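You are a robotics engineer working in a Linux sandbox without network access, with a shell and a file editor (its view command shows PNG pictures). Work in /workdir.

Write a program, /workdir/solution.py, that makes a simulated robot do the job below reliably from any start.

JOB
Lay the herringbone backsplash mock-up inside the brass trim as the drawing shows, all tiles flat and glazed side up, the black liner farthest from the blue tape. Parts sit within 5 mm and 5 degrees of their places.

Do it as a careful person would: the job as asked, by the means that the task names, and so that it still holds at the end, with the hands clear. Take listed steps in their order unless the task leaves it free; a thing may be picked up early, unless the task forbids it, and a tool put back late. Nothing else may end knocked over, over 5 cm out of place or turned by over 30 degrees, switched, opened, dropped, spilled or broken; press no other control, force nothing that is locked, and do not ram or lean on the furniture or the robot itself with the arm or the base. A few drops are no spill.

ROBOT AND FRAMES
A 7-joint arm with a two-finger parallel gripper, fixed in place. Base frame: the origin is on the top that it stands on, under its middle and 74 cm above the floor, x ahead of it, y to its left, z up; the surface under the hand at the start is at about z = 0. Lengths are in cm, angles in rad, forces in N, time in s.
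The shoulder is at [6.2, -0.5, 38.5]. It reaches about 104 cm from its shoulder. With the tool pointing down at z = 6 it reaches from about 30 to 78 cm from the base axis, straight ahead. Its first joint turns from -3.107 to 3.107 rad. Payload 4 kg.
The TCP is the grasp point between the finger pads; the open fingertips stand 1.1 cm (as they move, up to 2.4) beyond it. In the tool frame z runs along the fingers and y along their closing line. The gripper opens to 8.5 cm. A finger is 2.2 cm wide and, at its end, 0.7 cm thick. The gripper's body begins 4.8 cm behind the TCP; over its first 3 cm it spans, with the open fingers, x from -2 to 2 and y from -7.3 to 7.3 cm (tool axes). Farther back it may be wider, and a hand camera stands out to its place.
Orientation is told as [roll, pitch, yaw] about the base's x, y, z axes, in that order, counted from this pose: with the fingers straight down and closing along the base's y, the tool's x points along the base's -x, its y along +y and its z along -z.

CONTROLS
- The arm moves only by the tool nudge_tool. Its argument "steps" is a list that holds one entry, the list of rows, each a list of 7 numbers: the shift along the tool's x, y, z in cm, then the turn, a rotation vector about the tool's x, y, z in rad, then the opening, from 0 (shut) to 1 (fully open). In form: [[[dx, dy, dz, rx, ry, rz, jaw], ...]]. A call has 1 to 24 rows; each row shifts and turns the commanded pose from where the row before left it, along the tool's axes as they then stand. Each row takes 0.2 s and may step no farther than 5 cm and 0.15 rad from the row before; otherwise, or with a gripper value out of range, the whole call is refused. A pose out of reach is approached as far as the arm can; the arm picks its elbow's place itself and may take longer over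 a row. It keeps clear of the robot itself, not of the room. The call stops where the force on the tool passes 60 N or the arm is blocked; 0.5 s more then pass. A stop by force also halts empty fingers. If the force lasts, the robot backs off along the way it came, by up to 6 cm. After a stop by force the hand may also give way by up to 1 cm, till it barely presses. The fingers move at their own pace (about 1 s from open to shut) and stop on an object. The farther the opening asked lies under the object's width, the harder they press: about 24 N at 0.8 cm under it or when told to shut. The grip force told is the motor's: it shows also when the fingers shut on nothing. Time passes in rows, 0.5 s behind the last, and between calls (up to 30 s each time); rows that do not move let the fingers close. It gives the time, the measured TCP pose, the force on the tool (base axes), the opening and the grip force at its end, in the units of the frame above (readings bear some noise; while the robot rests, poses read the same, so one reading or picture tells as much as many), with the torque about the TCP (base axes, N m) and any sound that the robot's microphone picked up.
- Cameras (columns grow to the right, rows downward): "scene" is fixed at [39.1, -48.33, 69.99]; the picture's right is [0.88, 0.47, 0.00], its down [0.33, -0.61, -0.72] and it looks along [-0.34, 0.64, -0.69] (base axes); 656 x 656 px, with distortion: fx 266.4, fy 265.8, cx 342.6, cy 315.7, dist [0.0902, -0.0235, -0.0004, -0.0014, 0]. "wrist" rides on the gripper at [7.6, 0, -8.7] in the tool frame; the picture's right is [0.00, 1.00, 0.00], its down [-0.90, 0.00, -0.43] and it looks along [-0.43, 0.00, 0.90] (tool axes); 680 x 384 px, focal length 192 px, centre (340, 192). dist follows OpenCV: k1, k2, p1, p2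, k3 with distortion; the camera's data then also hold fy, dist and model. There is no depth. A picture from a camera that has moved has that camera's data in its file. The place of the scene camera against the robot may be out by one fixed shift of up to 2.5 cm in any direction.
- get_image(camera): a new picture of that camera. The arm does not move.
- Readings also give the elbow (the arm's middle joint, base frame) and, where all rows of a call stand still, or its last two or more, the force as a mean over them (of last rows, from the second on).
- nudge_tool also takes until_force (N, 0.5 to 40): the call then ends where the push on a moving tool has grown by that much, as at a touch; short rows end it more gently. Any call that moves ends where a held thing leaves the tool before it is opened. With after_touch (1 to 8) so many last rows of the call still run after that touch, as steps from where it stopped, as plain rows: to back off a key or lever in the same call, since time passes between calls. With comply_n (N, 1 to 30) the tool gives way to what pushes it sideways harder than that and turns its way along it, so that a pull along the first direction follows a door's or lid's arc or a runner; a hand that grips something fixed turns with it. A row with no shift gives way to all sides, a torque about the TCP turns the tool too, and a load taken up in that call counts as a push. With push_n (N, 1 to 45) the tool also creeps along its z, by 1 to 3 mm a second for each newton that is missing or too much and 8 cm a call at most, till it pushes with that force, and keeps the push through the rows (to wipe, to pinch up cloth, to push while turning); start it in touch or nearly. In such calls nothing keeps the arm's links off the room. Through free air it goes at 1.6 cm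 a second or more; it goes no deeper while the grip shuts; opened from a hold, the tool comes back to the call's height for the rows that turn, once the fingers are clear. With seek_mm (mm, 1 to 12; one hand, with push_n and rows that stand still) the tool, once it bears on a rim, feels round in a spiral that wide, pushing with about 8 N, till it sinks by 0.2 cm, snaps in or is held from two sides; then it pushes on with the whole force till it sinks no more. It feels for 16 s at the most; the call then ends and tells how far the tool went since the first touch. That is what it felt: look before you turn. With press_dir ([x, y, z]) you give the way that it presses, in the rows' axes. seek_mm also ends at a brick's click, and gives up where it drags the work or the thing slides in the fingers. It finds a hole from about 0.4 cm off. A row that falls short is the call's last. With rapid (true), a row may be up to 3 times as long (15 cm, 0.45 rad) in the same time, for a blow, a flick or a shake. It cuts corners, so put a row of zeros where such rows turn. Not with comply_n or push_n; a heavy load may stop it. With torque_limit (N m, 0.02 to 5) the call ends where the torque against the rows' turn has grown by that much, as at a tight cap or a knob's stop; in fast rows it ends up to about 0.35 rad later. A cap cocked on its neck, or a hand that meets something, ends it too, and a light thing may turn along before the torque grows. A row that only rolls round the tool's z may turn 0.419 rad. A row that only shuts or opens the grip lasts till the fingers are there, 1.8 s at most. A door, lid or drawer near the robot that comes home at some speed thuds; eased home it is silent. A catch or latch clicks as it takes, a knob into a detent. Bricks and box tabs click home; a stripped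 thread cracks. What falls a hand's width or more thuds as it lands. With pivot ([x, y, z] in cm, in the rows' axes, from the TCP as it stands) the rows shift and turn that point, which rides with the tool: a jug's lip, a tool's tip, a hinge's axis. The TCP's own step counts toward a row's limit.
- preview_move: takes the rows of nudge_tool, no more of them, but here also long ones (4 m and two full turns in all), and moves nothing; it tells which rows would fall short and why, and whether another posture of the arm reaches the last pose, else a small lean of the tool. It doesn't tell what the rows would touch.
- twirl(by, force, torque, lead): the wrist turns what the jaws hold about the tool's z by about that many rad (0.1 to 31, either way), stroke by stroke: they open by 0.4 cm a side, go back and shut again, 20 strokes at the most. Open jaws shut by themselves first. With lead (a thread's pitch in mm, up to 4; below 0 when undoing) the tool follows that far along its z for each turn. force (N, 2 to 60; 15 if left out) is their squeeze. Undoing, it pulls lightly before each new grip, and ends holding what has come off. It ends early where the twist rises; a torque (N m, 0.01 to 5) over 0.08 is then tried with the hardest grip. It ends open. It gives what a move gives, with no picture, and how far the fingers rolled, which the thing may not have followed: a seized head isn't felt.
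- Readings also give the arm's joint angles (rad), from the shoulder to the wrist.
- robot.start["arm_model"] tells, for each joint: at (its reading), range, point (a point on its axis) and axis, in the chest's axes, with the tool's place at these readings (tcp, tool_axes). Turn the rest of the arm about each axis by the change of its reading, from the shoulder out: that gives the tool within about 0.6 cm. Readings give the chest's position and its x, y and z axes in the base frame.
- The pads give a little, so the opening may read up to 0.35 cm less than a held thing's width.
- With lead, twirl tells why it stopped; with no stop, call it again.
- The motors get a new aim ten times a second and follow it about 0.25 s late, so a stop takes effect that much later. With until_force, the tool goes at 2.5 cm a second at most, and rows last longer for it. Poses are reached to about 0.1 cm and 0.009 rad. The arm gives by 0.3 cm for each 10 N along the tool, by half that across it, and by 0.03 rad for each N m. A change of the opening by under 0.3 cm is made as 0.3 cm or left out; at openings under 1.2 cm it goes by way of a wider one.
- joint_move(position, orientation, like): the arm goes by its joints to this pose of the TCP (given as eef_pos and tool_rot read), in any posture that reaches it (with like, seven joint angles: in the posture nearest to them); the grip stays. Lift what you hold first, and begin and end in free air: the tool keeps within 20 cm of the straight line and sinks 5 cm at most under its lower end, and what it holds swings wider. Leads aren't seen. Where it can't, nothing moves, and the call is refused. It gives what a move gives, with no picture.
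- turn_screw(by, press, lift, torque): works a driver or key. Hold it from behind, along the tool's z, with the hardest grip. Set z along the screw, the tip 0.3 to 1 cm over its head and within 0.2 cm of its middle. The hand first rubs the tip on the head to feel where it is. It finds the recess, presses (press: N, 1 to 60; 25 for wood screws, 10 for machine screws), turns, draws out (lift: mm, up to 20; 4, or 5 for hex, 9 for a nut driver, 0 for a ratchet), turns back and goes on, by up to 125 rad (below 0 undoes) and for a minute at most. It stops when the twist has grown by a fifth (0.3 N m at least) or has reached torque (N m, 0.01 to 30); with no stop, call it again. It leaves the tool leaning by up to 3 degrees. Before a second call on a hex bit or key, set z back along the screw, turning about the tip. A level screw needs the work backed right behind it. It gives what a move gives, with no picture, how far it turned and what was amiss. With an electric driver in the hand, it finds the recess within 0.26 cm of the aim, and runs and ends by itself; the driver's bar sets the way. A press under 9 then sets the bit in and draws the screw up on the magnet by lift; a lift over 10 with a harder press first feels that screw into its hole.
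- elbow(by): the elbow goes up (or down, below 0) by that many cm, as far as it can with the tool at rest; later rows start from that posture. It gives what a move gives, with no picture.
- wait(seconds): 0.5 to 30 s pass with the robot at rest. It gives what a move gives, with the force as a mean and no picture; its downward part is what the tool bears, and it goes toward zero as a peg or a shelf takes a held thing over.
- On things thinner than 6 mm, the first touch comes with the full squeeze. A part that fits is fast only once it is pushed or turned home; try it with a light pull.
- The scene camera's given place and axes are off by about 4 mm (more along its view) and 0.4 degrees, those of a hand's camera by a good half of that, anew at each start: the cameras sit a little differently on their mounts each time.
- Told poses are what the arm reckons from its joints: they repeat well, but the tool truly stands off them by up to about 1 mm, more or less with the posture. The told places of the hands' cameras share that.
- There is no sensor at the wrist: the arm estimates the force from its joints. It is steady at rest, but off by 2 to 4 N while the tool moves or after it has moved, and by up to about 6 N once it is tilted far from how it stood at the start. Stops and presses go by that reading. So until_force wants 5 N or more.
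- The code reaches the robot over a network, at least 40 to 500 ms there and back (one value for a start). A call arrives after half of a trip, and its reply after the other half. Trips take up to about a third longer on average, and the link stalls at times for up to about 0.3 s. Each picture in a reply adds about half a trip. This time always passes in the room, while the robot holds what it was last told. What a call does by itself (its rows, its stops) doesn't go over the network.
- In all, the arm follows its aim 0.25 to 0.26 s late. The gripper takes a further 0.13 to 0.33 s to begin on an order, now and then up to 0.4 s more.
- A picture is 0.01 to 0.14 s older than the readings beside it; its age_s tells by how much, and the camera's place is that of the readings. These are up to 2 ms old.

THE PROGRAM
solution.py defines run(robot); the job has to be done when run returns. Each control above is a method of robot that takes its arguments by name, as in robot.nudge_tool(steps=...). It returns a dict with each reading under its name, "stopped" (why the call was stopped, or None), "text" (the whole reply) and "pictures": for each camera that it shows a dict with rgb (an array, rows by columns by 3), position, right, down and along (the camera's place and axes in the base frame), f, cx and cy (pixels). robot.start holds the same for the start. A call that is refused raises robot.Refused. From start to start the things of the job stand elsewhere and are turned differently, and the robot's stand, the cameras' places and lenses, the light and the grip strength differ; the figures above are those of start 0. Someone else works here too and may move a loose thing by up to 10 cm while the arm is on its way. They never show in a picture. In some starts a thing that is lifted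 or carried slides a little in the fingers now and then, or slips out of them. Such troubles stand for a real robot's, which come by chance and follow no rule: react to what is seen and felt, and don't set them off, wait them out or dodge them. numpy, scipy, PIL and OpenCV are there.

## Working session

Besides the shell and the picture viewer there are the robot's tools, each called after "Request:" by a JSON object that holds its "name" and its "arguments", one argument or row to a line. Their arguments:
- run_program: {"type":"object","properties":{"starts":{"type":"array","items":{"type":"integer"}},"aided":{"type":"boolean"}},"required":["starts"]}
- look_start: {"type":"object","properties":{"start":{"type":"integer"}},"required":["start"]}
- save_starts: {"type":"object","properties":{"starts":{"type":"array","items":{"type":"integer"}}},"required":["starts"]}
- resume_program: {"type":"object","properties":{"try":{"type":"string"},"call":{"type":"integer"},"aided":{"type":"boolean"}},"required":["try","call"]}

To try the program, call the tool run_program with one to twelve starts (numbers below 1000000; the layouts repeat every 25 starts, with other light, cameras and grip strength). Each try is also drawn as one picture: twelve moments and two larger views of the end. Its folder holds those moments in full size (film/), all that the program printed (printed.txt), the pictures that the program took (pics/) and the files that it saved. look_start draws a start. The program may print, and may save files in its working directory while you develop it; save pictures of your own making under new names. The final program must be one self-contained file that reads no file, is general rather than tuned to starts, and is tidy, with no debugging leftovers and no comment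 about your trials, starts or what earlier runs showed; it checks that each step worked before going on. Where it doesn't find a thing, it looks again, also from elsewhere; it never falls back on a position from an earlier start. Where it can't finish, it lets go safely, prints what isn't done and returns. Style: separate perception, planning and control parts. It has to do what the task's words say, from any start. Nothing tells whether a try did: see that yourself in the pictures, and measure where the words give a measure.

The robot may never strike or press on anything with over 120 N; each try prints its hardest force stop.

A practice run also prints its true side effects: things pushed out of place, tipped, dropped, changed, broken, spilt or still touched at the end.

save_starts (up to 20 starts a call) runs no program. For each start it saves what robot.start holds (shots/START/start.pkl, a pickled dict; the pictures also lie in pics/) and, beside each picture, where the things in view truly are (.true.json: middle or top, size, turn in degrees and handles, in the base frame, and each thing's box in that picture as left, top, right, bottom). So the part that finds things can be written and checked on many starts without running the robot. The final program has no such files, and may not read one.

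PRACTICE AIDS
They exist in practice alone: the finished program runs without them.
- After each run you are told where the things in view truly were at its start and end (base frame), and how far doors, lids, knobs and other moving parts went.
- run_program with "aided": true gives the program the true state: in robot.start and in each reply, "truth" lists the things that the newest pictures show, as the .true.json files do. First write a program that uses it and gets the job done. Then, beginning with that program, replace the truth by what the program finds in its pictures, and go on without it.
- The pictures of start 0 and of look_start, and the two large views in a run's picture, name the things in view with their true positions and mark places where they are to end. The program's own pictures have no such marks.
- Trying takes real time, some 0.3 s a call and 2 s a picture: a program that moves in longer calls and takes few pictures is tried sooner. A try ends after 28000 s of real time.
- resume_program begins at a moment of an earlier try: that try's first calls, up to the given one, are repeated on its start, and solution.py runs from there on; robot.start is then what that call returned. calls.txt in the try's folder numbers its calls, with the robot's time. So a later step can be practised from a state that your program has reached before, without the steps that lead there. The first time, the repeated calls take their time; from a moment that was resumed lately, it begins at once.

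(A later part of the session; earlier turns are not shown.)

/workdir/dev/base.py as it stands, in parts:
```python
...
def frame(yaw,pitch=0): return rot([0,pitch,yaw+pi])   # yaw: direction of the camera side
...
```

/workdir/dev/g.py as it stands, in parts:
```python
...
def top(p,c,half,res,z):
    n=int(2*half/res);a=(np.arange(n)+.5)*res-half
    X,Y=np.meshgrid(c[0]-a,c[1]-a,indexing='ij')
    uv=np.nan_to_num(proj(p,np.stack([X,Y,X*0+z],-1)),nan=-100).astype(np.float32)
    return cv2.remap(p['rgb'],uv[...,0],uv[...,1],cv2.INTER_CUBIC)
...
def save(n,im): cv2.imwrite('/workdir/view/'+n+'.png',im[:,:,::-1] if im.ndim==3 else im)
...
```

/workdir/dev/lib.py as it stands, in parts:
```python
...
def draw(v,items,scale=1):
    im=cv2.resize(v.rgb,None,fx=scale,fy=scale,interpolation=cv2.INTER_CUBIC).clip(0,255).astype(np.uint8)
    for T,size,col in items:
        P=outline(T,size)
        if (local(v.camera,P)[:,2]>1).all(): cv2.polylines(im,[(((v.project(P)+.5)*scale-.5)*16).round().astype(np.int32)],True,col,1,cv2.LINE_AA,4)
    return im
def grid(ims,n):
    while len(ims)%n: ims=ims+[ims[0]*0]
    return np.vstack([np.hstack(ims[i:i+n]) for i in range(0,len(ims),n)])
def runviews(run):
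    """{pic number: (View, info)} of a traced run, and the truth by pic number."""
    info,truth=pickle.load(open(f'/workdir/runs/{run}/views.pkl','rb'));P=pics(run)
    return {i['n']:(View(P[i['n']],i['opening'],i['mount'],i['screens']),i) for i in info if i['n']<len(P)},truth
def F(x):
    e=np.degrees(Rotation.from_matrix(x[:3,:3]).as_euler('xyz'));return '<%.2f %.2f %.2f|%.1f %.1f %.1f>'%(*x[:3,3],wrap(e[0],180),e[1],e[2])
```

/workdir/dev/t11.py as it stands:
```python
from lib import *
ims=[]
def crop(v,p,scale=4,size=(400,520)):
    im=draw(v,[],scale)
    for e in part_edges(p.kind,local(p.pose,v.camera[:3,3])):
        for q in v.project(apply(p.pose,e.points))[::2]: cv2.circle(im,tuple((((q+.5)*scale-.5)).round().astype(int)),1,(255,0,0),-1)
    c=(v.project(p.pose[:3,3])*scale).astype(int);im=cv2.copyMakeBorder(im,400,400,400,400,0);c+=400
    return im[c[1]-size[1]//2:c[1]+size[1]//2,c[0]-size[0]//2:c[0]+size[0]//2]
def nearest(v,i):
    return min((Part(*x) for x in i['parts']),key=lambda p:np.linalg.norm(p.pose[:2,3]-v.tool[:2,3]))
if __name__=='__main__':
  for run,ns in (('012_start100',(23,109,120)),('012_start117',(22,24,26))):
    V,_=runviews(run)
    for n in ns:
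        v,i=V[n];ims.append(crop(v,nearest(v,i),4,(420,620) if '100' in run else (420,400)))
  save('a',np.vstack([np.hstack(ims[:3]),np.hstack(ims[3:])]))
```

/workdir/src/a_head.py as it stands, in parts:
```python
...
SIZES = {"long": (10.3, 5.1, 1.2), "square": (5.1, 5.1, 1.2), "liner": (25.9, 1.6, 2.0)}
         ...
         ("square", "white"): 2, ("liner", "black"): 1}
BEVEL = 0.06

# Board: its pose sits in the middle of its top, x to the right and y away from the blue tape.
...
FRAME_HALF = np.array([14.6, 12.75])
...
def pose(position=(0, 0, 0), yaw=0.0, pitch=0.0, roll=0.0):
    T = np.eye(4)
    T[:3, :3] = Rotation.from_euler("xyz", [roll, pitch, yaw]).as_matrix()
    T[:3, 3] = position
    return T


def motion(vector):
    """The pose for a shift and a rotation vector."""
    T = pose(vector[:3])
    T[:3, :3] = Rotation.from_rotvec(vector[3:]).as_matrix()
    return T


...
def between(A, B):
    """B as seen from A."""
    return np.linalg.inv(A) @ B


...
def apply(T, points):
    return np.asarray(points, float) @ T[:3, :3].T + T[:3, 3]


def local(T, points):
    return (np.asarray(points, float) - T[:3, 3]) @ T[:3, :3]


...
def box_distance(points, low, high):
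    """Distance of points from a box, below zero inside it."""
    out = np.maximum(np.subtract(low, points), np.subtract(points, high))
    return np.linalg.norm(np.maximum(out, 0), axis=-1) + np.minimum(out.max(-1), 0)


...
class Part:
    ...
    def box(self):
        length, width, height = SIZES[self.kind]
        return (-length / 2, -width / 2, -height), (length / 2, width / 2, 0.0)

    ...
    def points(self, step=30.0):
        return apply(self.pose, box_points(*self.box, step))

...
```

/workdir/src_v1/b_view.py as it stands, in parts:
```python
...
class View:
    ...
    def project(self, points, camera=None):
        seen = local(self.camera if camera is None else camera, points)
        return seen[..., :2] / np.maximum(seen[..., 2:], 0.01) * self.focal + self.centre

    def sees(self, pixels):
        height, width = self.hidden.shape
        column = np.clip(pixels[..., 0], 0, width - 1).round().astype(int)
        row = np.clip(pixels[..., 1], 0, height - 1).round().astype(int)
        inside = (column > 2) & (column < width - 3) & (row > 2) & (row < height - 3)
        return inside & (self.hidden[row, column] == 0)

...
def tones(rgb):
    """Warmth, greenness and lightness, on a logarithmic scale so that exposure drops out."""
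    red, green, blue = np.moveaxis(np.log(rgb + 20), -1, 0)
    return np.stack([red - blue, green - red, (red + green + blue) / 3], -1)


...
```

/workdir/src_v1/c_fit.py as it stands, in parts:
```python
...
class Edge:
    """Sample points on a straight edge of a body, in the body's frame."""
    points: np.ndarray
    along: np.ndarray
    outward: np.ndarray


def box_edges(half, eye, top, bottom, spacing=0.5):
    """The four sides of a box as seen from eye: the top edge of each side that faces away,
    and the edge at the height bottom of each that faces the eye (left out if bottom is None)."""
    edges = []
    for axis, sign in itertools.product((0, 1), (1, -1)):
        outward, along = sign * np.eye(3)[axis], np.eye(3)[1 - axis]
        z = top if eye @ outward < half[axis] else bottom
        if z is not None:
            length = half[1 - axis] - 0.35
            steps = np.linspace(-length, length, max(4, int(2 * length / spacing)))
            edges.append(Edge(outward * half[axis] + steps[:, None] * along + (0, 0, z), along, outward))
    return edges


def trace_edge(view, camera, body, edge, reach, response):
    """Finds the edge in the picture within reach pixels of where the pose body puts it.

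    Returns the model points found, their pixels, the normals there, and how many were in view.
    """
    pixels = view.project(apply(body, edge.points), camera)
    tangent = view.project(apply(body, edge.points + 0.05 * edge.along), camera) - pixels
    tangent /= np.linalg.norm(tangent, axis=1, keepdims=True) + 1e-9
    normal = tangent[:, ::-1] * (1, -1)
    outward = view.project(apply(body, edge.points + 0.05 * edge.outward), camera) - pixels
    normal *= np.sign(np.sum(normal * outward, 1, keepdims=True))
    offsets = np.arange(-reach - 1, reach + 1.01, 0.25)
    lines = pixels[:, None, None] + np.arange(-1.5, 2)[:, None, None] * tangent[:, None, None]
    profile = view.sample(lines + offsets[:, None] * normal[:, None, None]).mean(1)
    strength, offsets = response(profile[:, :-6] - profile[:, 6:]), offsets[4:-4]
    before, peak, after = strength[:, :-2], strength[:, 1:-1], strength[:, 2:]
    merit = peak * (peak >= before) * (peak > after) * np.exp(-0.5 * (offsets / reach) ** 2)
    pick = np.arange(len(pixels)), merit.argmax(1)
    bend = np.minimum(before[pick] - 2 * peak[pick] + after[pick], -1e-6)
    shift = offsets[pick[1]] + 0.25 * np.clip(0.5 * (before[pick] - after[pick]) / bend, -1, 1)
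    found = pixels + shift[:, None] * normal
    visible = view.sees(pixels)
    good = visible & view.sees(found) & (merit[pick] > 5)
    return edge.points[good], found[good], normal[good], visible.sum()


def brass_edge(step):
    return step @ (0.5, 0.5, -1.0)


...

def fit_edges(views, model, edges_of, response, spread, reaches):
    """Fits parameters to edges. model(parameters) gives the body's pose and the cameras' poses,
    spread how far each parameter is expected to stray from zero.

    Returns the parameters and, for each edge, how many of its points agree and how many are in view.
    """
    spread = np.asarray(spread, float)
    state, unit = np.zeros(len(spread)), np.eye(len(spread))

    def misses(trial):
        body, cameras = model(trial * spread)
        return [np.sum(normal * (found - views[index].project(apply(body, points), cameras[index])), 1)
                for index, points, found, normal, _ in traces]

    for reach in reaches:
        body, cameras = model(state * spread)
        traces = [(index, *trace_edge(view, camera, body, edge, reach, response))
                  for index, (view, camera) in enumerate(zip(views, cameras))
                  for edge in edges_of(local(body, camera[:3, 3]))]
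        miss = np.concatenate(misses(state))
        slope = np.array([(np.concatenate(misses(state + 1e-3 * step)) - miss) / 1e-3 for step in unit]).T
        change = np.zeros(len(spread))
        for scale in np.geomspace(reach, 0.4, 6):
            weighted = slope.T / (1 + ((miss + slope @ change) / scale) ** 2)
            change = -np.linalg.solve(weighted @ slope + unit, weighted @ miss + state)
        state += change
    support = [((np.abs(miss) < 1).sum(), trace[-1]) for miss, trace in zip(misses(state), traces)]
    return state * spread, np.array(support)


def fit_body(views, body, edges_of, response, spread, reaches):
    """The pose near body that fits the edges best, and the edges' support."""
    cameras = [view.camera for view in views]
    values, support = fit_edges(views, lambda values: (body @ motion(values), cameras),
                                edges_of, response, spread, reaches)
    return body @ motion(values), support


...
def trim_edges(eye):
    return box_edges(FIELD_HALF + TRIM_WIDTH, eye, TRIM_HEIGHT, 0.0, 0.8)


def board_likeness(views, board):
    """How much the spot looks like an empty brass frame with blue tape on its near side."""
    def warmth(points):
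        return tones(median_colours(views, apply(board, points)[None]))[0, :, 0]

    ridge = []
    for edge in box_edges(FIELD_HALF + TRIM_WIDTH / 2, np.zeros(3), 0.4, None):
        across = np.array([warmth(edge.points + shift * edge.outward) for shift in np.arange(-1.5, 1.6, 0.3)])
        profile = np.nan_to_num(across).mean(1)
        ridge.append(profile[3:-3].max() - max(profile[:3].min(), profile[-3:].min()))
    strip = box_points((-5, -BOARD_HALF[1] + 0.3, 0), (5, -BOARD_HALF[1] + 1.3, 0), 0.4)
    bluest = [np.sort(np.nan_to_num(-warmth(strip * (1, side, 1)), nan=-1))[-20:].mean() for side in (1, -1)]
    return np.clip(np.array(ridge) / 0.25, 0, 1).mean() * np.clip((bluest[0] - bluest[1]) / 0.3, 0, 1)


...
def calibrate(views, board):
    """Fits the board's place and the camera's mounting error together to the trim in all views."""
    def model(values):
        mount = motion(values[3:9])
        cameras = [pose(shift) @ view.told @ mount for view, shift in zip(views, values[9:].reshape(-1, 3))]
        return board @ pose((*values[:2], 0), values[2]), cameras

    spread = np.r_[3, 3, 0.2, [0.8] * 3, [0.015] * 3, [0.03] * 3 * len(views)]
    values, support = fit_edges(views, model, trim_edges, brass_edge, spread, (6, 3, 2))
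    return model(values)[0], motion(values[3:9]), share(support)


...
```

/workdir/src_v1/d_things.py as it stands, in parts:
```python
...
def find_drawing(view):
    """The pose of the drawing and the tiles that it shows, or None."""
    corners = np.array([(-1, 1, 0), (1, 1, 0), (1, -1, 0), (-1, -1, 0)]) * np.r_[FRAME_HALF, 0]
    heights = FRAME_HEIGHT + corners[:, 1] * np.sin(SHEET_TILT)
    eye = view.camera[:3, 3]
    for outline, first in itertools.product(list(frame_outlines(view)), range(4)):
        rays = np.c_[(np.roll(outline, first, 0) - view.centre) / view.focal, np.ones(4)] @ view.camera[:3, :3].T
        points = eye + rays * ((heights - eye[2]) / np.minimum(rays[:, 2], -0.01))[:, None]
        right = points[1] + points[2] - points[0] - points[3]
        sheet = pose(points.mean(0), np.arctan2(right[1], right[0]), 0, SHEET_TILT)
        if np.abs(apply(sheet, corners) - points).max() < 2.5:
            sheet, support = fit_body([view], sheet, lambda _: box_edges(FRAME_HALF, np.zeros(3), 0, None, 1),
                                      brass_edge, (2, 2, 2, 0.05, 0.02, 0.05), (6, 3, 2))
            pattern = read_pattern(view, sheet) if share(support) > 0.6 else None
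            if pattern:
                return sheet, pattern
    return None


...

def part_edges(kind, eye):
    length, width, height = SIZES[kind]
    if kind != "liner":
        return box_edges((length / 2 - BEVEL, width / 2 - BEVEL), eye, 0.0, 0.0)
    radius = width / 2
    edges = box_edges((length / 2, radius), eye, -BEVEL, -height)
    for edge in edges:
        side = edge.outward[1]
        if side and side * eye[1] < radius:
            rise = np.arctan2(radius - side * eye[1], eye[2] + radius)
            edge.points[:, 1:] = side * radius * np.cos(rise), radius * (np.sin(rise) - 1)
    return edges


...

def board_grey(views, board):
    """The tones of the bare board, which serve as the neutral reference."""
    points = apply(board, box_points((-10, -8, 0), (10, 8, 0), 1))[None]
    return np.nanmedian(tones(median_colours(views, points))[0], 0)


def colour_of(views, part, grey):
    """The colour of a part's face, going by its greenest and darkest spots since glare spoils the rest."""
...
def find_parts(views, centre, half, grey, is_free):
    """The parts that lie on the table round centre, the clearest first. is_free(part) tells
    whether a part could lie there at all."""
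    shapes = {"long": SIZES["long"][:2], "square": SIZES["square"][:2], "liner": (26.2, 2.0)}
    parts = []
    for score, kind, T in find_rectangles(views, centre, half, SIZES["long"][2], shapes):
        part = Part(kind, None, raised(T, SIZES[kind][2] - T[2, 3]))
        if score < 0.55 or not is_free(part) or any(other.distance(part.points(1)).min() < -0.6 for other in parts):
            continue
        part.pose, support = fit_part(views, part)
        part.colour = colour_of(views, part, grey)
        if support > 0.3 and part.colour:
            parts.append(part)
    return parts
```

View /workdir/view/a.png

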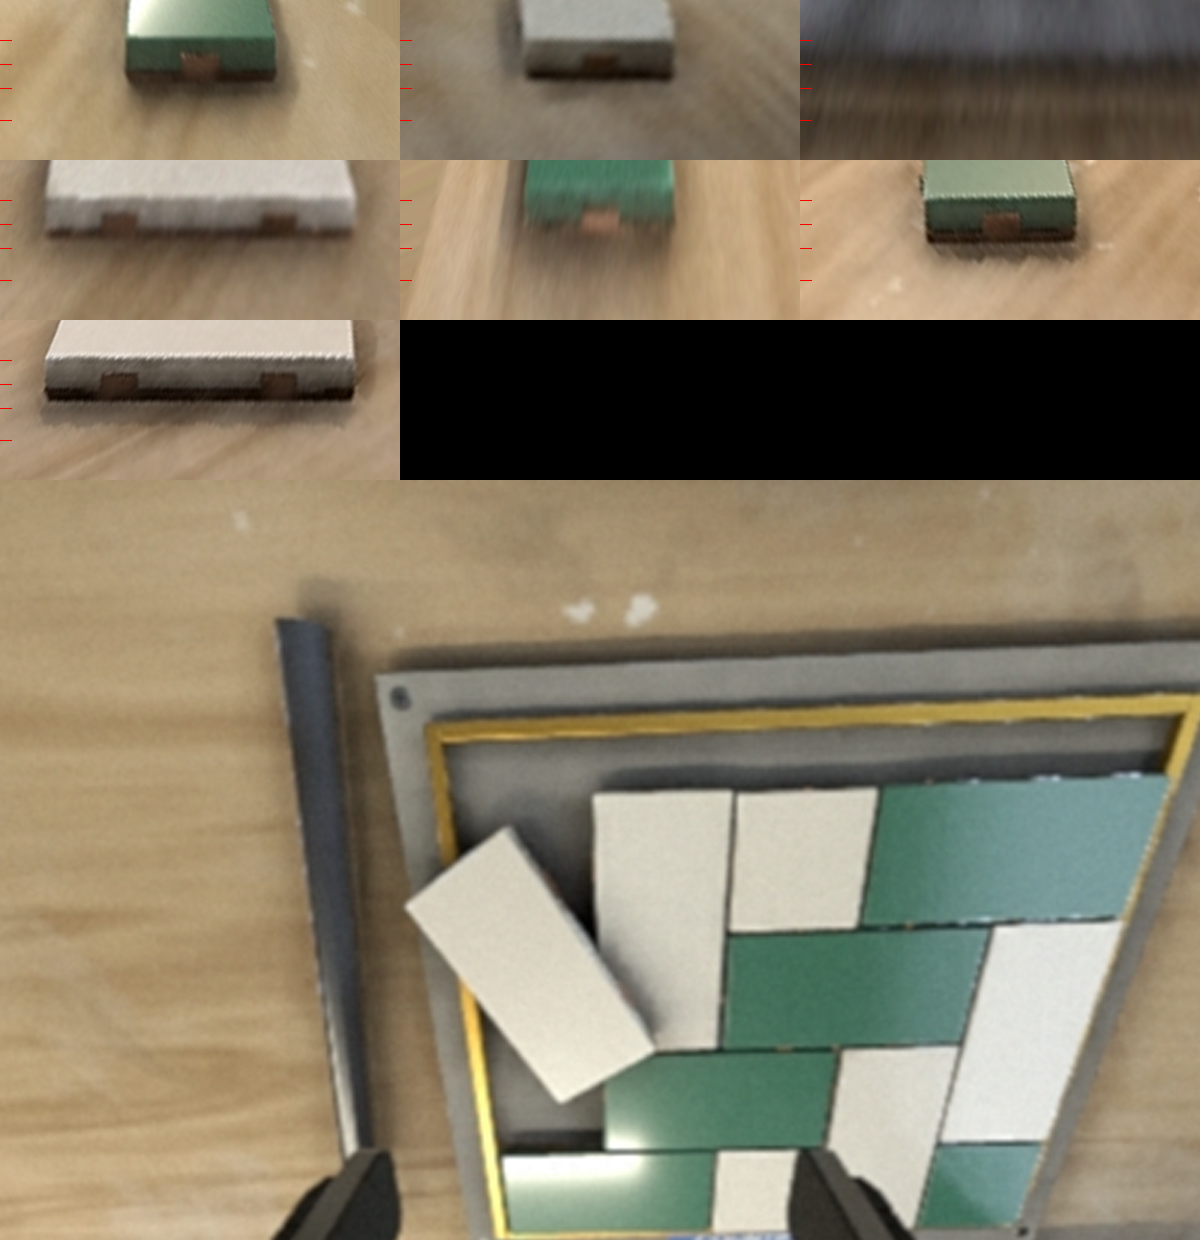

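```bash
cd /workdir && python3 - <<'EOF'
s=open('src/c_fit.py').read()
s=s.replace('''    """Sample points on a straight edge of a body, in the body's frame."""
    points: np.ndarray
    along: np.ndarray
    outward: np.ndarray


def box_edges(half, eye, top, bottom, spacing=0.5):''','''    """Sample points on a straight edge of a body, in the body's frame. response(inside, outside)
    tells how much a pair of colours looks like this edge."""
    points: np.ndarray
    along: np.ndarray
    outward: np.ndarray
    response: object


def brass_edge(inside, outside):
    return (inside - outside) @ (0.5, 0.5, -1.0)


def any_edge(inside, outside):
    return 60 * np.linalg.norm((tones(inside) - tones(outside)) * (1, 1.2, 0.7), axis=-1)


def white_edge(inside, outside):
    return 60 * (tones(inside) - tones(outside)) @ (-0.7, 0, 0.7)


def green_edge(inside, outside):
    return 60 * (tones(inside) - tones(outside)) @ (0, 1.2, 0)


def joint_edge(inside, outside):
    return 60 * (tones(inside) - tones(outside)) @ (0, 0, 0.7)


def box_edges(half, eye, top, bottom, response, spacing=0.5):''')
s=s.replace("+ (0, 0, z), along, outward))","+ (0, 0, z), along, outward, response))")
s=s.replace("def trace_edge(view, camera, body, edge, reach, response):","def trace_edge(view, camera, body, edge, reach):")
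s=s.replace("response(profile[:, :-6] - profile[:, 6:])","edge.response(profile[:, :-6], profile[:, 6:])")
a=s.index("def brass_edge(step)");b=s.index("def fit_edges")
s=s[:a]+s[b:]
s=s.replace("edges_of, response, spread","edges_of, spread").replace("edge, reach, response))","edge, reach))")
s=s.replace('''    values, support = fit_edges(views, lambda values: (body @ motion(values), cameras),
                                edges_of, spread, reaches)''','''    values, support = fit_edges(views, lambda values: (body @ motion(values), cameras), edges_of, spread, reaches)''')
s=s.replace("TRIM_HEIGHT, 0.0, 0.8)","TRIM_HEIGHT, 0.0, brass_edge, 0.8)").replace("np.zeros(3), 0.4, None)","np.zeros(3), 0.4, None, brass_edge)").replace("trim_edges, brass_edge,","trim_edges,")
open('src/c_fit.py','w').write(s)
s=open('src/d_things.py').read()
s=s.replace('''lambda _: box_edges(FRAME_HALF, np.zeros(3), 0, None, 1),
                                      brass_edge, (2''','''lambda _: box_edges(FRAME_HALF, np.zeros(3), 0, None, brass_edge, 1),
                                      (2''')
a=s.index("def part_edges");b=s.index("def board_grey")
s=s[:a]+'''def tile_edges(tile, eye, neighbours):
    """A tile's outline: its top edges, but on the sides that face the eye the lower border of the glaze,
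    unless a neighbour hides it."""
    edges = box_edges(np.array(tile.box[1][:2]) - BEVEL, eye, 0.0, -GLAZE, any_edge)
    for edge in edges:
        beside = apply(tile.pose, edge.points * (1, 1, 0) + 0.4 * edge.outward - (0, 0, 0.4))
        jointed = np.any([box_distance(local(other.pose, beside), *other.box) < 0 for other in neighbours], axis=0)
        if np.sum(jointed) > 3:
            edge.points, edge.response = edge.points[jointed] * (1, 1, 0), joint_edge
        elif edge.points[0, 2] < 0:
            edge.response = green_edge if tile.colour == "green" else white_edge
    return edges


def liner_edges(eye):
    """The liner's outline: its foot where that faces the eye, else the crest of its round top."""
    length, width, height = SIZES["liner"]
    radius = width / 2
    edges = box_edges((length / 2, radius), eye, -BEVEL, -height, any_edge)
    for edge in edges:
        side = edge.outward[1]
        if side and side * eye[1] < radius:
            rise = np.arctan2(radius - side * eye[1], eye[2] + radius)
            edge.points[:, 1:] = side * radius * np.cos(rise), radius * (np.sin(rise) - 1)
    return edges


def fit_part(views, part, spread=(0.6, 0.6, 0, 0, 0, 0.08), reaches=(5, 3, 2), neighbours=()):
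    """The part's pose fitted to its edges, and how well its weakest pair of sides is borne out."""
    def edges_of(eye):
        return liner_edges(eye) if part.kind == "liner" else tile_edges(part, eye, neighbours)

    fitted, support = fit_body(views, part.pose, edges_of, spread, reaches)
    sides = support.reshape(-1, 2, 2, 2).sum((0, 2))
    return fitted, float(np.min(sides[:, 0] / np.maximum(sides[:, 1], 4)))


'''+s[b:]
s=s.replace('''        part.pose, support = fit_part(views, part)
        part.colour = colour_of(views, part, grey)
        if support > 0.3 and part.colour:
''','''        part.colour = colour_of(views, part, grey)
        part.pose, support = fit_part(views, part)
        if support > 0.3 and part.colour:
''')
open('src/d_things.py','w').write(s)
s=open('src/a_head.py').read()
s=s.replace("BEVEL = 0.06\n","BEVEL = 0.06     # the visible outline lies this far inside\nGLAZE = 0.75     # how far the glaze runs down a tile's sides\n")
open('src/a_head.py','w').write(s)
EOF
cd dev && cat > t13.py <<'EOF'
# free fits on close pictures: tile known to be flat (on table, or in hand without slide)
from lib import *
from t11 import nearest
import sys,lib
D=[]
for run in ('012_start100','012_start104','012_start117'):
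    V,_=runviews(run)
    for n,(v,i) in V.items():
        if not i['parts']: continue
        p=nearest(v,i)
        if i['load']: D.append(('hand',v,Part(p.kind,p.colour,v.tool@i['held']),run,n))
        elif v.tool[2,3]<5.2 and p.pose[2,3]<1.3 and abs(v.tool[2,2])>.999: D.append(('table',v,p,run,n))
for lib.BEVEL,lib.GLAZE in ((.06,.75),(.06,.65),(.03,.7),(.09,.7)):
    R={}
    for w,v,p,run,n in D:
        T,s=fit_part([v],p,(0.4, 0.3, 0.2, 0.005, 0.08, 0.04),(8,4,2));h=between(v.tool,T);h=h@min(p.turns,key=lambda U:-(h@U)[0,0])
        e=np.degrees(Rotation.from_matrix(h[:3,:3]).as_euler('xyz'))
        R.setdefault((w,p.colour,p.kind),[]).append((T[2,3]-p.pose[2,3],e[1],s))
    print(lib.BEVEL,lib.GLAZE)
    for k,r in sorted(R.items()): r=np.array(r);print('  ',k,len(r),'dz %.2f+-%.2f pitch %.1f+-%.1f max %.1f sup min %.2f'%(r[:,0].mean(),r[:,0].std(),r[:,1].mean(),r[:,1].std(),abs(r[:,1]).max(),r[:,2].min()))
EOF
python3 t13.py
```

```text
0.06 0.75
   ('hand', 'green', 'long') 13 dz -0.07+-0.09 pitch 0.9+-1.0 max 2.1 sup min 0.68
   ('hand', 'green', 'square') 2 dz -0.07+-0.00 pitch -0.9+-0.7 max 1.6 sup min 0.50
   ('hand', 'white', 'long') 10 dz 0.11+-0.05 pitch 3.6+-7.5 max 25.7 sup min 0.88
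   ('hand', 'white', 'square') 7 dz 0.02+-0.03 pitch 1.4+-2.2 max 5.4 sup min 0.00
   ('table', 'green', 'long') 21 dz -0.11+-0.05 pitch 1.0+-0.6 max 2.0 sup min 0.86
   ('table', 'green', 'square') 3 dz -0.26+-0.05 pitch -0.1+-0.0 max 0.1 sup min 0.88
   ('table', 'white', 'long') 24 dz 0.11+-0.02 pitch 0.6+-0.3 max 1.8 sup min 0.81
   ('table', 'white', 'square') 15 dz 0.03+-0.05 pitch 0.1+-0.3 max 0.7 sup min 0.50
0.06 0.65
   ('hand', 'green', 'long') 13 dz -0.06+-0.10 pitch 0.8+-1.0 max 1.9 sup min 0.68
   ('hand', 'green', 'square') 2 dz -0.06+-0.00 pitch -1.7+-0.6 max 2.3 sup min 0.50
   ('hand', 'white', 'long') 10 dz 0.12+-0.05 pitch 3.4+-7.5 max 25.5 sup min 0.88
   ('hand', 'white', 'square') 7 dz 0.03+-0.04 pitch 0.6+-2.1 max 4.4 sup min 0.25
   ('table', 'green', 'long') 21 dz -0.11+-0.05 pitch 0.9+-0.6 max 1.8 sup min 0.91
   ('table', 'green', 'square') 3 dz -0.23+-0.07 pitch -0.1+-0.0 max 0.1 sup min 0.88
   ('table', 'white', 'long') 24 dz 0.12+-0.02 pitch 0.4+-0.3 max 1.6 sup min 0.81
   ('table', 'white', 'square') 15 dz 0.04+-0.06 pitch -0.1+-0.1 max 0.5 sup min 0.25
0.03 0.7
   ('hand', 'green', 'long') 13 dz -0.14+-0.09 pitch 0.7+-0.9 max 1.7 sup min 0.70
   ('hand', 'green', 'square') 2 dz -0.10+-0.02 pitch -0.2+-1.0 max 1.3 sup min 0.50
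   ('hand', 'white', 'long') 10 dz 0.02+-0.05 pitch 3.2+-7.5 max 25.5 sup min 0.88
   ('hand', 'white', 'square') 7 dz -0.02+-0.05 pitch 1.7+-2.3 max 5.8 sup min 0.00
   ('table', 'green', 'long') 21 dz -0.21+-0.05 pitch 0.7+-0.6 max 1.6 sup min 0.86
   ('table', 'green', 'square') 3 dz -0.33+-0.07 pitch -0.1+-0.0 max 0.1 sup min 0.75
   ('table', 'white', 'long') 24 dz 0.00+-0.02 pitch 0.2+-0.3 max 1.3 sup min 0.81
   ('table', 'white', 'square') 15 dz -0.07+-0.04 pitch 0.1+-0.3 max 0.8 sup min 0.50
0.09 0.7
   ('hand', 'green', 'long') 13 dz 0.02+-0.10 pitch 1.0+-1.0 max 2.3 sup min 0.64
   ('hand', 'green', 'square') 2 dz -0.01+-0.02 pitch -1.7+-0.5 max 2.3 sup min 0.50
   ('hand', 'white', 'long') 10 dz 0.21+-0.06 pitch 3.8+-7.4 max 25.8 sup min 0.88
   ('hand', 'white', 'square') 7 dz 0.05+-0.04 pitch 0.2+-2.3 max 4.1 sup min 0.00
   ('table', 'green', 'long') 21 dz -0.01+-0.04 pitch 1.2+-0.5 max 2.1 sup min 0.83
   ('table', 'green', 'square') 3 dz -0.15+-0.05 pitch -0.1+-0.0 max 0.1 sup min 0.88
   ('table', 'white', 'long') 24 dz 0.22+-0.03 pitch 0.8+-0.3 max 2.0 sup min 0.81
   ('table', 'white', 'square') 15 dz 0.13+-0.08 pitch -0.1+-0.2 max 0.7 sup min 0.00
```

```bash
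cd /workdir/dev && cat > t14.py <<'EOF'
from lib import *
from t11 import nearest,crop
ims=[]
for run in ('012_start100','012_start104','012_start117'):
    V,_=runviews(run)
    for n,(v,i) in V.items():
        if not i['parts']: continue
        p=nearest(v,i)
        if i['load']: p=Part(p.kind,p.colour,v.tool@i['held'])
        elif not(v.tool[2,3]<5.2 and p.pose[2,3]<1.3 and abs(v.tool[2,2])>.999): continue
        T,s=fit_body([v],p.pose,lambda e:tile_edges(p,e,()),(0.4,0.3,0,0,0,0.04),(8,4,2))
        sides=s.reshape(-1,2,2,2).sum((0,2));q=np.min(sides[:,0]/np.maximum(sides[:,1],4))
        if q<.7:
            print(run[-3:],n,p.colour,p.kind,bool(i['load']),F(between(p.pose,T)),s.tolist())
            im=draw(v,[],4)
            for e in tile_edges(p,local(T,v.camera[:3,3]),()):
                for x in v.project(apply(T,e.points)): cv2.circle(im,tuple((((x+.5)*4-.5)).round().astype(int)),1,(255,0,0),-1)
                for x in trace_edge(v,v.camera,T,e,2)[1]: cv2.circle(im,tuple((((x+.5)*4-.5)).round().astype(int)),1,(0,0,255),-1)
            c=(v.project(p.pose[:3,3])*4).astype(int);ims.append(im[c[1]-170:c[1]+150,c[0]-200:c[0]+200])
save('a',grid(ims[:6],3))
EOF
python3 t14.py
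```

```text
100 12 green square False <0.01 -0.14 0.00|0.0 0.0 -0.1> [[4, 8], [6, 8], [6, 8], [0, 8]]
100 13 green square False <-0.01 -0.04 0.00|0.0 0.0 0.3> [[8, 8], [7, 8], [6, 8], [4, 8]]
100 14 green square False <-0.03 0.01 0.00|0.0 0.0 -0.4> [[2, 2], [0, 1], [6, 8], [8, 8]]
100 15 green square True <-0.04 -0.00 0.00|0.0 0.0 0.0> [[6, 8], [8, 8], [1, 2], [1, 2]]
100 16 green square True <-0.13 -0.01 0.00|0.0 0.0 0.0> [[0, 8], [8, 8], [2, 2], [1, 1]]
100 37 white long True <0.02 -0.02 0.00|0.0 0.0 0.0> [[8, 8], [8, 8], [8, 11], [5, 10]]
100 43 white square False <0.01 -0.06 0.00|0.0 0.0 -0.1> [[8, 8], [6, 8], [1, 1], [1, 1]]
100 44 white square True <0.01 0.01 0.00|0.0 0.0 0.1> [[6, 8], [5, 8], [1, 1], [1, 1]]
100 45 white square True <-0.14 0.01 0.00|0.0 0.0 0.0> [[0, 8], [8, 8], [0, 1], [1, 1]]
100 49 green long False <-0.11 0.00 0.00|0.0 0.0 -0.4> [[7, 8], [0, 8], [17, 18], [17, 18]]
100 50 green long False <-0.20 -0.01 0.00|0.0 0.0 -0.4> [[8, 8], [0, 8], [17, 18], [18, 18]]
100 51 green long False <-0.20 0.00 0.00|0.0 0.0 -0.2> [[8, 8], [0, 8], [11, 11], [10, 10]]
100 52 green long True <-0.14 0.03 0.00|0.0 0.0 0.2> [[8, 8], [1, 8], [10, 11], [10, 12]]
100 53 green long True <-0.15 0.02 0.00|0.0 0.0 0.5> [[8, 8], [1, 8], [8, 11], [10, 11]]
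100 57 green long False <-0.19 0.00 0.00|0.0 0.0 -0.4> [[8, 8], [0, 8], [16, 18], [17, 18]]
100 58 green long False <-0.19 -0.01 0.00|0.0 0.0 -0.1> [[8, 8], [0, 8], [17, 18], [14, 18]]
100 59 green long False <-0.24 0.08 0.00|0.0 0.0 -0.1> [[8, 8], [0, 8], [9, 10], [8, 10]]
100 60 green long True <-0.12 0.01 0.00|0.0 0.0 0.6> [[7, 8], [1, 8], [11, 11], [10, 11]]
100 61 green long True <-0.14 0.01 0.00|0.0 0.0 0.5> [[7, 8], [1, 8], [6, 11], [10, 11]]
100 65 green long False <0.26 -0.03 0.00|0.0 0.0 -0.1> [[0, 8], [8, 8], [18, 18], [18, 18]]
100 66 green long False <0.20 0.03 0.00|0.0 0.0 -0.1> [[0, 8], [8, 8], [13, 18], [15, 18]]
100 67 green long False <0.21 0.01 0.00|0.0 0.0 -0.2> [[0, 8], [8, 8], [10, 10], [10, 11]]
100 68 green long True <-0.13 -0.00 0.00|0.0 0.0 0.6> [[6, 8], [2, 8], [10, 11], [11, 11]]
100 69 green long True <-0.23 0.01 0.00|0.0 0.0 0.2> [[7, 8], [3, 8], [8, 11], [11, 11]]
100 75 green long False <-0.18 0.01 0.00|0.0 0.0 -0.0> [[8, 8], [0, 8], [11, 11], [11, 11]]
100 88 white square False <-0.03 0.02 0.00|0.0 0.0 -0.0> [[1, 2], [1, 1], [8, 8], [6, 8]]
100 89 white square True <-0.02 -0.00 0.00|0.0 0.0 0.1> [[5, 8], [8, 8], [1, 1], [1, 2]]
100 90 white square True <-0.02 0.01 0.00|0.0 0.0 -0.1> [[3, 8], [8, 8], [1, 1], [0, 2]]
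104 12 green long False <0.24 -0.01 0.00|0.0 0.0 -0.3> [[0, 8], [8, 8], [18, 18], [18, 18]]
104 13 green long False <0.26 0.00 0.00|0.0 0.0 -0.1> [[0, 8], [8, 8], [16, 18], [17, 18]]
104 14 green long False <0.20 -0.03 0.00|0.0 0.0 0.1> [[0, 8], [8, 8], [11, 11], [11, 11]]
104 25 white square True <-0.05 -0.01 0.00|0.0 0.0 0.1> [[6, 8], [8, 8], [1, 1], [1, 2]]
104 36 white long True <-0.15 0.00 0.00|0.0 0.0 0.0> [[8, 8], [8, 8], [3, 11], [11, 12]]
104 40 green long False <0.16 -0.01 0.00|0.0 0.0 -0.3> [[0, 8], [8, 8], [18, 18], [17, 18]]
104 41 green long False <0.20 -0.01 0.00|0.0 0.0 -0.3> [[0, 8], [8, 8], [14, 18], [17, 18]]
104 42 green long False <0.14 -0.09 0.00|0.0 0.0 0.1> [[0, 8], [8, 8], [11, 12], [10, 11]]
104 43 green long True <-0.17 -0.01 0.00|0.0 0.0 0.1> [[7, 8], [0, 8], [10, 11], [6, 12]]
117 12 green long False <0.19 0.01 0.00|0.0 0.0 -0.1> [[0, 8], [8, 8], [18, 18], [18, 18]]
117 13 green long False <0.11 -0.01 0.00|0.0 0.0 -0.1> [[7, 8], [2, 8], [18, 18], [14, 18]]
117 14 green long False <0.11 -0.01 0.00|0.0 0.0 0.0> [[1, 8], [2, 8], [11, 11], [9, 11]]
117 16 green long True <-0.16 0.02 0.00|0.0 0.0 0.4> [[8, 8], [0, 8], [11, 11], [7, 11]]
```

View /workdir/view/a.png

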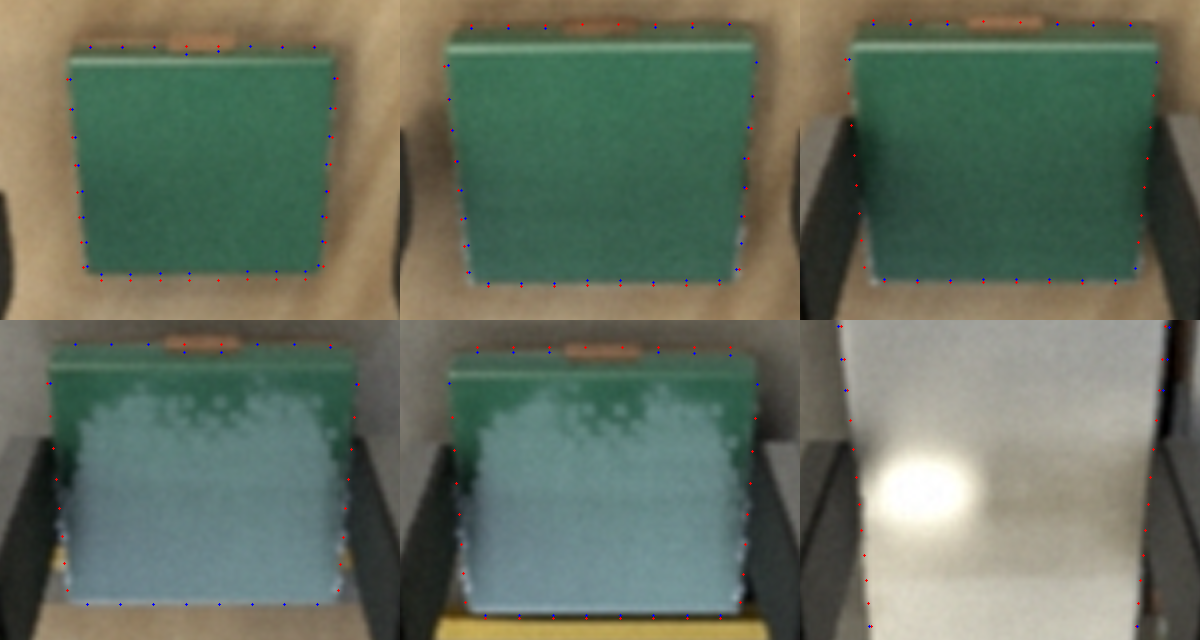

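```bash
cd /workdir && python3 - <<'EOF'
s=open('src/c_fit.py').read()
a=s.index("def brass_edge");b=s.index("def box_edges")
s=s[:a]+'''def brass_edge(inside, outside):
    return (inside - outside) @ (0.5, 0.5, -1.0)


def any_edge(inside, outside):
    return np.linalg.norm((inside - outside) @ np.array([[0.2, 0.2, 0.2], [1.0, -1.0, 0], [0.7, 0, -0.7]]).T, axis=-1)


def white_edge(inside, outside):
    return 60 * (tones(inside) - tones(outside)) @ (-0.7, 0, 0.7)


def green_edge(inside, outside):
    return (inside - outside) @ (-1.5, 1.5, 0)


def joint_edge(inside, outside):
    return (inside - outside) @ (0.2, 0.2, 0.2)


'''+s[b:]
open('src/c_fit.py','w').write(s)
EOF
cd dev && cat > t15.py <<'EOF'
from lib import *
from t11 import nearest
import lib
R={}
for run in ('012_start100','012_start104','012_start117'):
    V,_=runviews(run)
    for n,(v,i) in V.items():
        if not i['parts']: continue
        for x in i['parts']:
            p=Part(*x)
            if p.kind=='liner' or p.pose[2,3]>1.3 or i['load'] or np.linalg.norm(p.pose[:3,3]-v.camera[:3,3])>24 or not v.sees(v.project(p.points())).all(): continue
            T,s=fit_part([v],p)
            if s<.4: continue
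            E=tile_edges(p,local(T,v.camera[:3,3]),());res=[]
            for e in E:
                P,fd,nm,_=trace_edge(v,v.camera,T,e,3)
                if len(P)<4: res.append(np.nan);continue
                px=v.project(apply(T,P));k=np.sum(nm*(v.project(apply(T,P+.1*e.outward))-px),1)/.1
                res.append(np.median(np.sum(nm*(fd-px),1)/k))
            eye=local(T,v.camera[:3,3])
            for ax in (0,1):
                fac=E[2*ax].points[0,2]<0 or E[2*ax+1].points[0,2]<0
                sl=(abs(eye[ax])-p.box[1][ax])/eye[2]
                R.setdefault((p.colour,'len' if p.kind=='long' and ax==0 else 'wid','away' if not fac else 'fac<.3' if sl<.3 else 'fac>.3'),[]).append((res[2*ax]+res[2*ax+1],sl,int(run[-3:])))
for k,r in sorted(R.items()):
    r=np.array(r);print(k,len(r),'size err %.2f+-%.2f slope %.2f'%(np.nanmedian(r[:,0]),np.nanstd(r[:,0]),r[:,1].mean()),[round(float(np.nanmedian(r[r[:,2]==s,0])),2) for s in (100,104,117) if (r[:,2]==s).any()])
EOF
python3 t15.py
```

```text
('green', 'len', 'fac<.3') 28 size err -0.19+-0.04 slope 0.22 [-0.19, -0.2, -0.15]
('green', 'len', 'fac>.3') 1 size err 0.06+-0.00 slope 0.44 [0.06]
('green', 'wid', 'away') 32 size err -0.04+-0.03 slope -0.19 [-0.05, -0.05, -0.03]
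('green', 'wid', 'fac<.3') 1 size err -0.17+-0.00 slope 0.23 [-0.17]
('green', 'wid', 'fac>.3') 4 size err -0.12+-0.02 slope 0.45 [-0.13, -0.1]
('white', 'len', 'away') 1 size err 0.05+-0.00 slope -0.35 [0.05]
('white', 'len', 'fac<.3') 40 size err 0.02+-0.04 slope 0.20 [0.02, -0.0]
('white', 'len', 'fac>.3') 5 size err 0.02+-0.01 slope 0.35 [0.01, 0.02]
('white', 'wid', 'away') 63 size err 0.01+-0.02 slope -0.19 [0.02, 0.02, -0.01]
('white', 'wid', 'fac<.3') 6 size err 0.00+-0.02 slope 0.27 [0.01, -0.0]
('white', 'wid', 'fac>.3') 21 size err -0.03+-0.04 slope 0.50 [-0.01, -0.02, -0.03]
```

```bash
cd /workdir && sed -i 's/^GLAZE = 0.75 .*/GLAZE = {"white": 0.75, "green": 0.3}     # how far the glaze shows down a tile'"'"'s sides/' src/a_head.py && sed -i 's/eye, 0.0, -GLAZE, any_edge/eye, 0.0, -GLAZE[tile.colour], any_edge/' src/d_things.py && cd dev && python3 t15.py | grep green && sed -i 's/^for lib.BEVEL.*/for lib.BEVEL in (.06,):/; s/if i\[.load.\]: D.append/if i["load"] and abs(v.tool[2,2])>.995: D.append/; s/elif v.tool/elif not i["load"] and v.tool/' t13.py && python3 t13.py && python3 t14.py
```

```text
('green', 'len', 'fac<.3') 28 size err -0.10+-0.04 slope 0.21 [-0.11, -0.1, -0.05]
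('green', 'len', 'fac>.3') 2 size err -0.06+-0.01 slope 0.37 [-0.06]
('green', 'wid', 'away') 34 size err -0.04+-0.02 slope -0.19 [-0.06, -0.05, -0.03]
('green', 'wid', 'fac<.3') 2 size err -0.03+-0.03 slope 0.26 [-0.03]
('green', 'wid', 'fac>.3') 4 size err 0.07+-0.10 slope 0.47 [0.03, 0.12]
0.06 {'white': 0.75, 'green': 0.3}
   ('hand', 'green', 'long') 13 dz -0.03+-0.05 pitch 0.1+-0.6 max 1.1 sup min 0.82
   ('hand', 'green', 'square') 2 dz -0.02+-0.05 pitch -3.5+-0.9 max 4.4 sup min 0.50
   ('hand', 'white', 'long') 9 dz 0.05+-0.03 pitch 0.8+-1.3 max 4.4 sup min 0.88
   ('hand', 'white', 'square') 7 dz -0.00+-0.04 pitch 1.6+-2.3 max 6.1 sup min 0.00
   ('table', 'green', 'long') 21 dz -0.09+-0.04 pitch 0.1+-0.4 max 0.7 sup min 0.89
   ('table', 'green', 'square') 3 dz -0.00+-0.07 pitch -0.2+-0.0 max 0.2 sup min 0.75
   ('table', 'white', 'long') 24 dz 0.04+-0.02 pitch 0.2+-0.3 max 1.3 sup min 0.81
   ('table', 'white', 'square') 15 dz -0.02+-0.03 pitch 0.1+-0.2 max 0.5 sup min 0.50
100 13 green square False <-0.02 0.02 0.00|0.0 0.0 -0.0> [[8, 8], [8, 8], [3, 8], [8, 8]]
100 15 green square True <0.03 -0.01 0.00|0.0 0.0 0.1> [[2, 8], [8, 8], [1, 2], [1, 1]]
100 16 green square True <-0.05 0.03 0.00|0.0 0.0 0.0> [[6, 8], [8, 8], [1, 1], [1, 1]]
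100 43 white square False <-0.00 -0.08 0.00|0.0 0.0 -0.1> [[8, 8], [6, 8], [1, 1], [1, 1]]
100 44 white square True <0.01 0.01 0.00|0.0 0.0 0.1> [[6, 8], [6, 8], [1, 1], [1, 1]]
100 45 white square True <-0.16 0.03 0.00|0.0 0.0 0.1> [[2, 8], [0, 8], [1, 1], [1, 1]]
100 66 green long False <0.08 0.03 0.00|0.0 0.0 -0.1> [[0, 8], [8, 8], [13, 18], [13, 18]]
100 67 green long False <0.09 0.00 0.00|0.0 0.0 -0.0> [[1, 8], [8, 8], [11, 11], [11, 11]]
100 89 white square True <-0.01 -0.00 0.00|0.0 0.0 0.2> [[6, 8], [8, 8], [1, 1], [1, 2]]
100 90 white square True <0.01 0.00 0.00|0.0 0.0 0.0> [[6, 8], [8, 8], [1, 1], [1, 2]]
104 12 green long False <0.13 -0.00 0.00|0.0 0.0 0.0> [[1, 8], [8, 8], [13, 18], [17, 18]]
```

```bash
cd /workdir/dev && cat > t16.py <<'EOF'
from lib import *
from t11 import nearest
V,_=runviews('012_start100');ims=[]
for n,(v,i) in V.items():
    if i['load']:
        p=nearest(v,i);p=Part(p.kind,p.colour,v.tool@i['held'])
        T,s=fit_part([v],p,(0.4, 0.3, 0.2, 0.005, 0.08, 0.04),(8,4,2));print(n,p.colour,p.kind,F(between(v.tool,T)),round(s,2))
for ns in ((43,44,45),(14,15,16)):
    for n in ns:
        im=draw(V[n][0],[],4)[700:1150,1140:1560].copy()
        for r in range(0,450,40): im[r,::4]=(255,0,0)
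        ims.append(im)
save('a',grid(ims,3))
EOF
python3 t16.py
```

```text
15 green square <0.02 -0.01 1.66|0.1 -2.5 0.2> 0.5
16 green square <0.00 -0.02 1.73|0.0 -4.4 0.5> 0.5
28 white long <-0.07 -0.00 1.68|0.1 0.1 0.1> 0.88
29 white long <-0.05 0.01 1.63|0.1 0.1 0.0> 0.88
36 white long <0.06 -0.01 1.64|-0.0 -0.1 0.2> 0.88
37 white long <0.09 0.00 1.58|-0.0 0.2 0.2> 0.88
44 white square <0.05 -0.00 1.72|-0.1 -0.2 -0.1> 0.5
45 white square <0.10 -0.02 1.63|-0.1 -0.5 -0.2> 0.5
52 green long <-0.04 -0.03 1.72|-0.3 0.2 0.3> 0.91
53 green long <-0.07 -0.02 1.69|-0.3 0.8 0.2> 0.94
60 green long <-0.03 -0.01 1.71|0.1 0.1 -0.1> 0.94
61 green long <-0.05 -0.03 1.66|0.1 0.7 0.3> 0.86
68 green long <0.02 0.00 1.74|-0.0 0.2 -0.2> 0.88
69 green long <-0.00 -0.02 1.71|-0.0 0.9 0.2> 0.82
76 green long <-0.04 -0.01 1.69|-0.2 -0.0 -0.1> 1.0
77 green long <-0.00 -0.01 1.61|-0.2 0.4 -0.1> 0.94
84 white square <-0.99 0.01 1.30|0.4 4.0 -0.1> 0.88
89 white square <-0.37 -0.01 1.77|0.3 6.1 0.3> 0.0
90 white square <0.01 0.01 1.65|0.3 -0.2 0.1> 0.5
97 white long <-0.22 -0.01 1.73|0.2 25.8 0.2> 0.88
102 white long <0.00 -0.00 1.66|-0.2 -0.0 0.1> 0.88
103 white long <0.03 0.01 1.61|-0.2 0.3 0.1> 0.88
114 white long <-0.25 -0.00 1.20|0.0 4.4 -0.2> 0.88
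```

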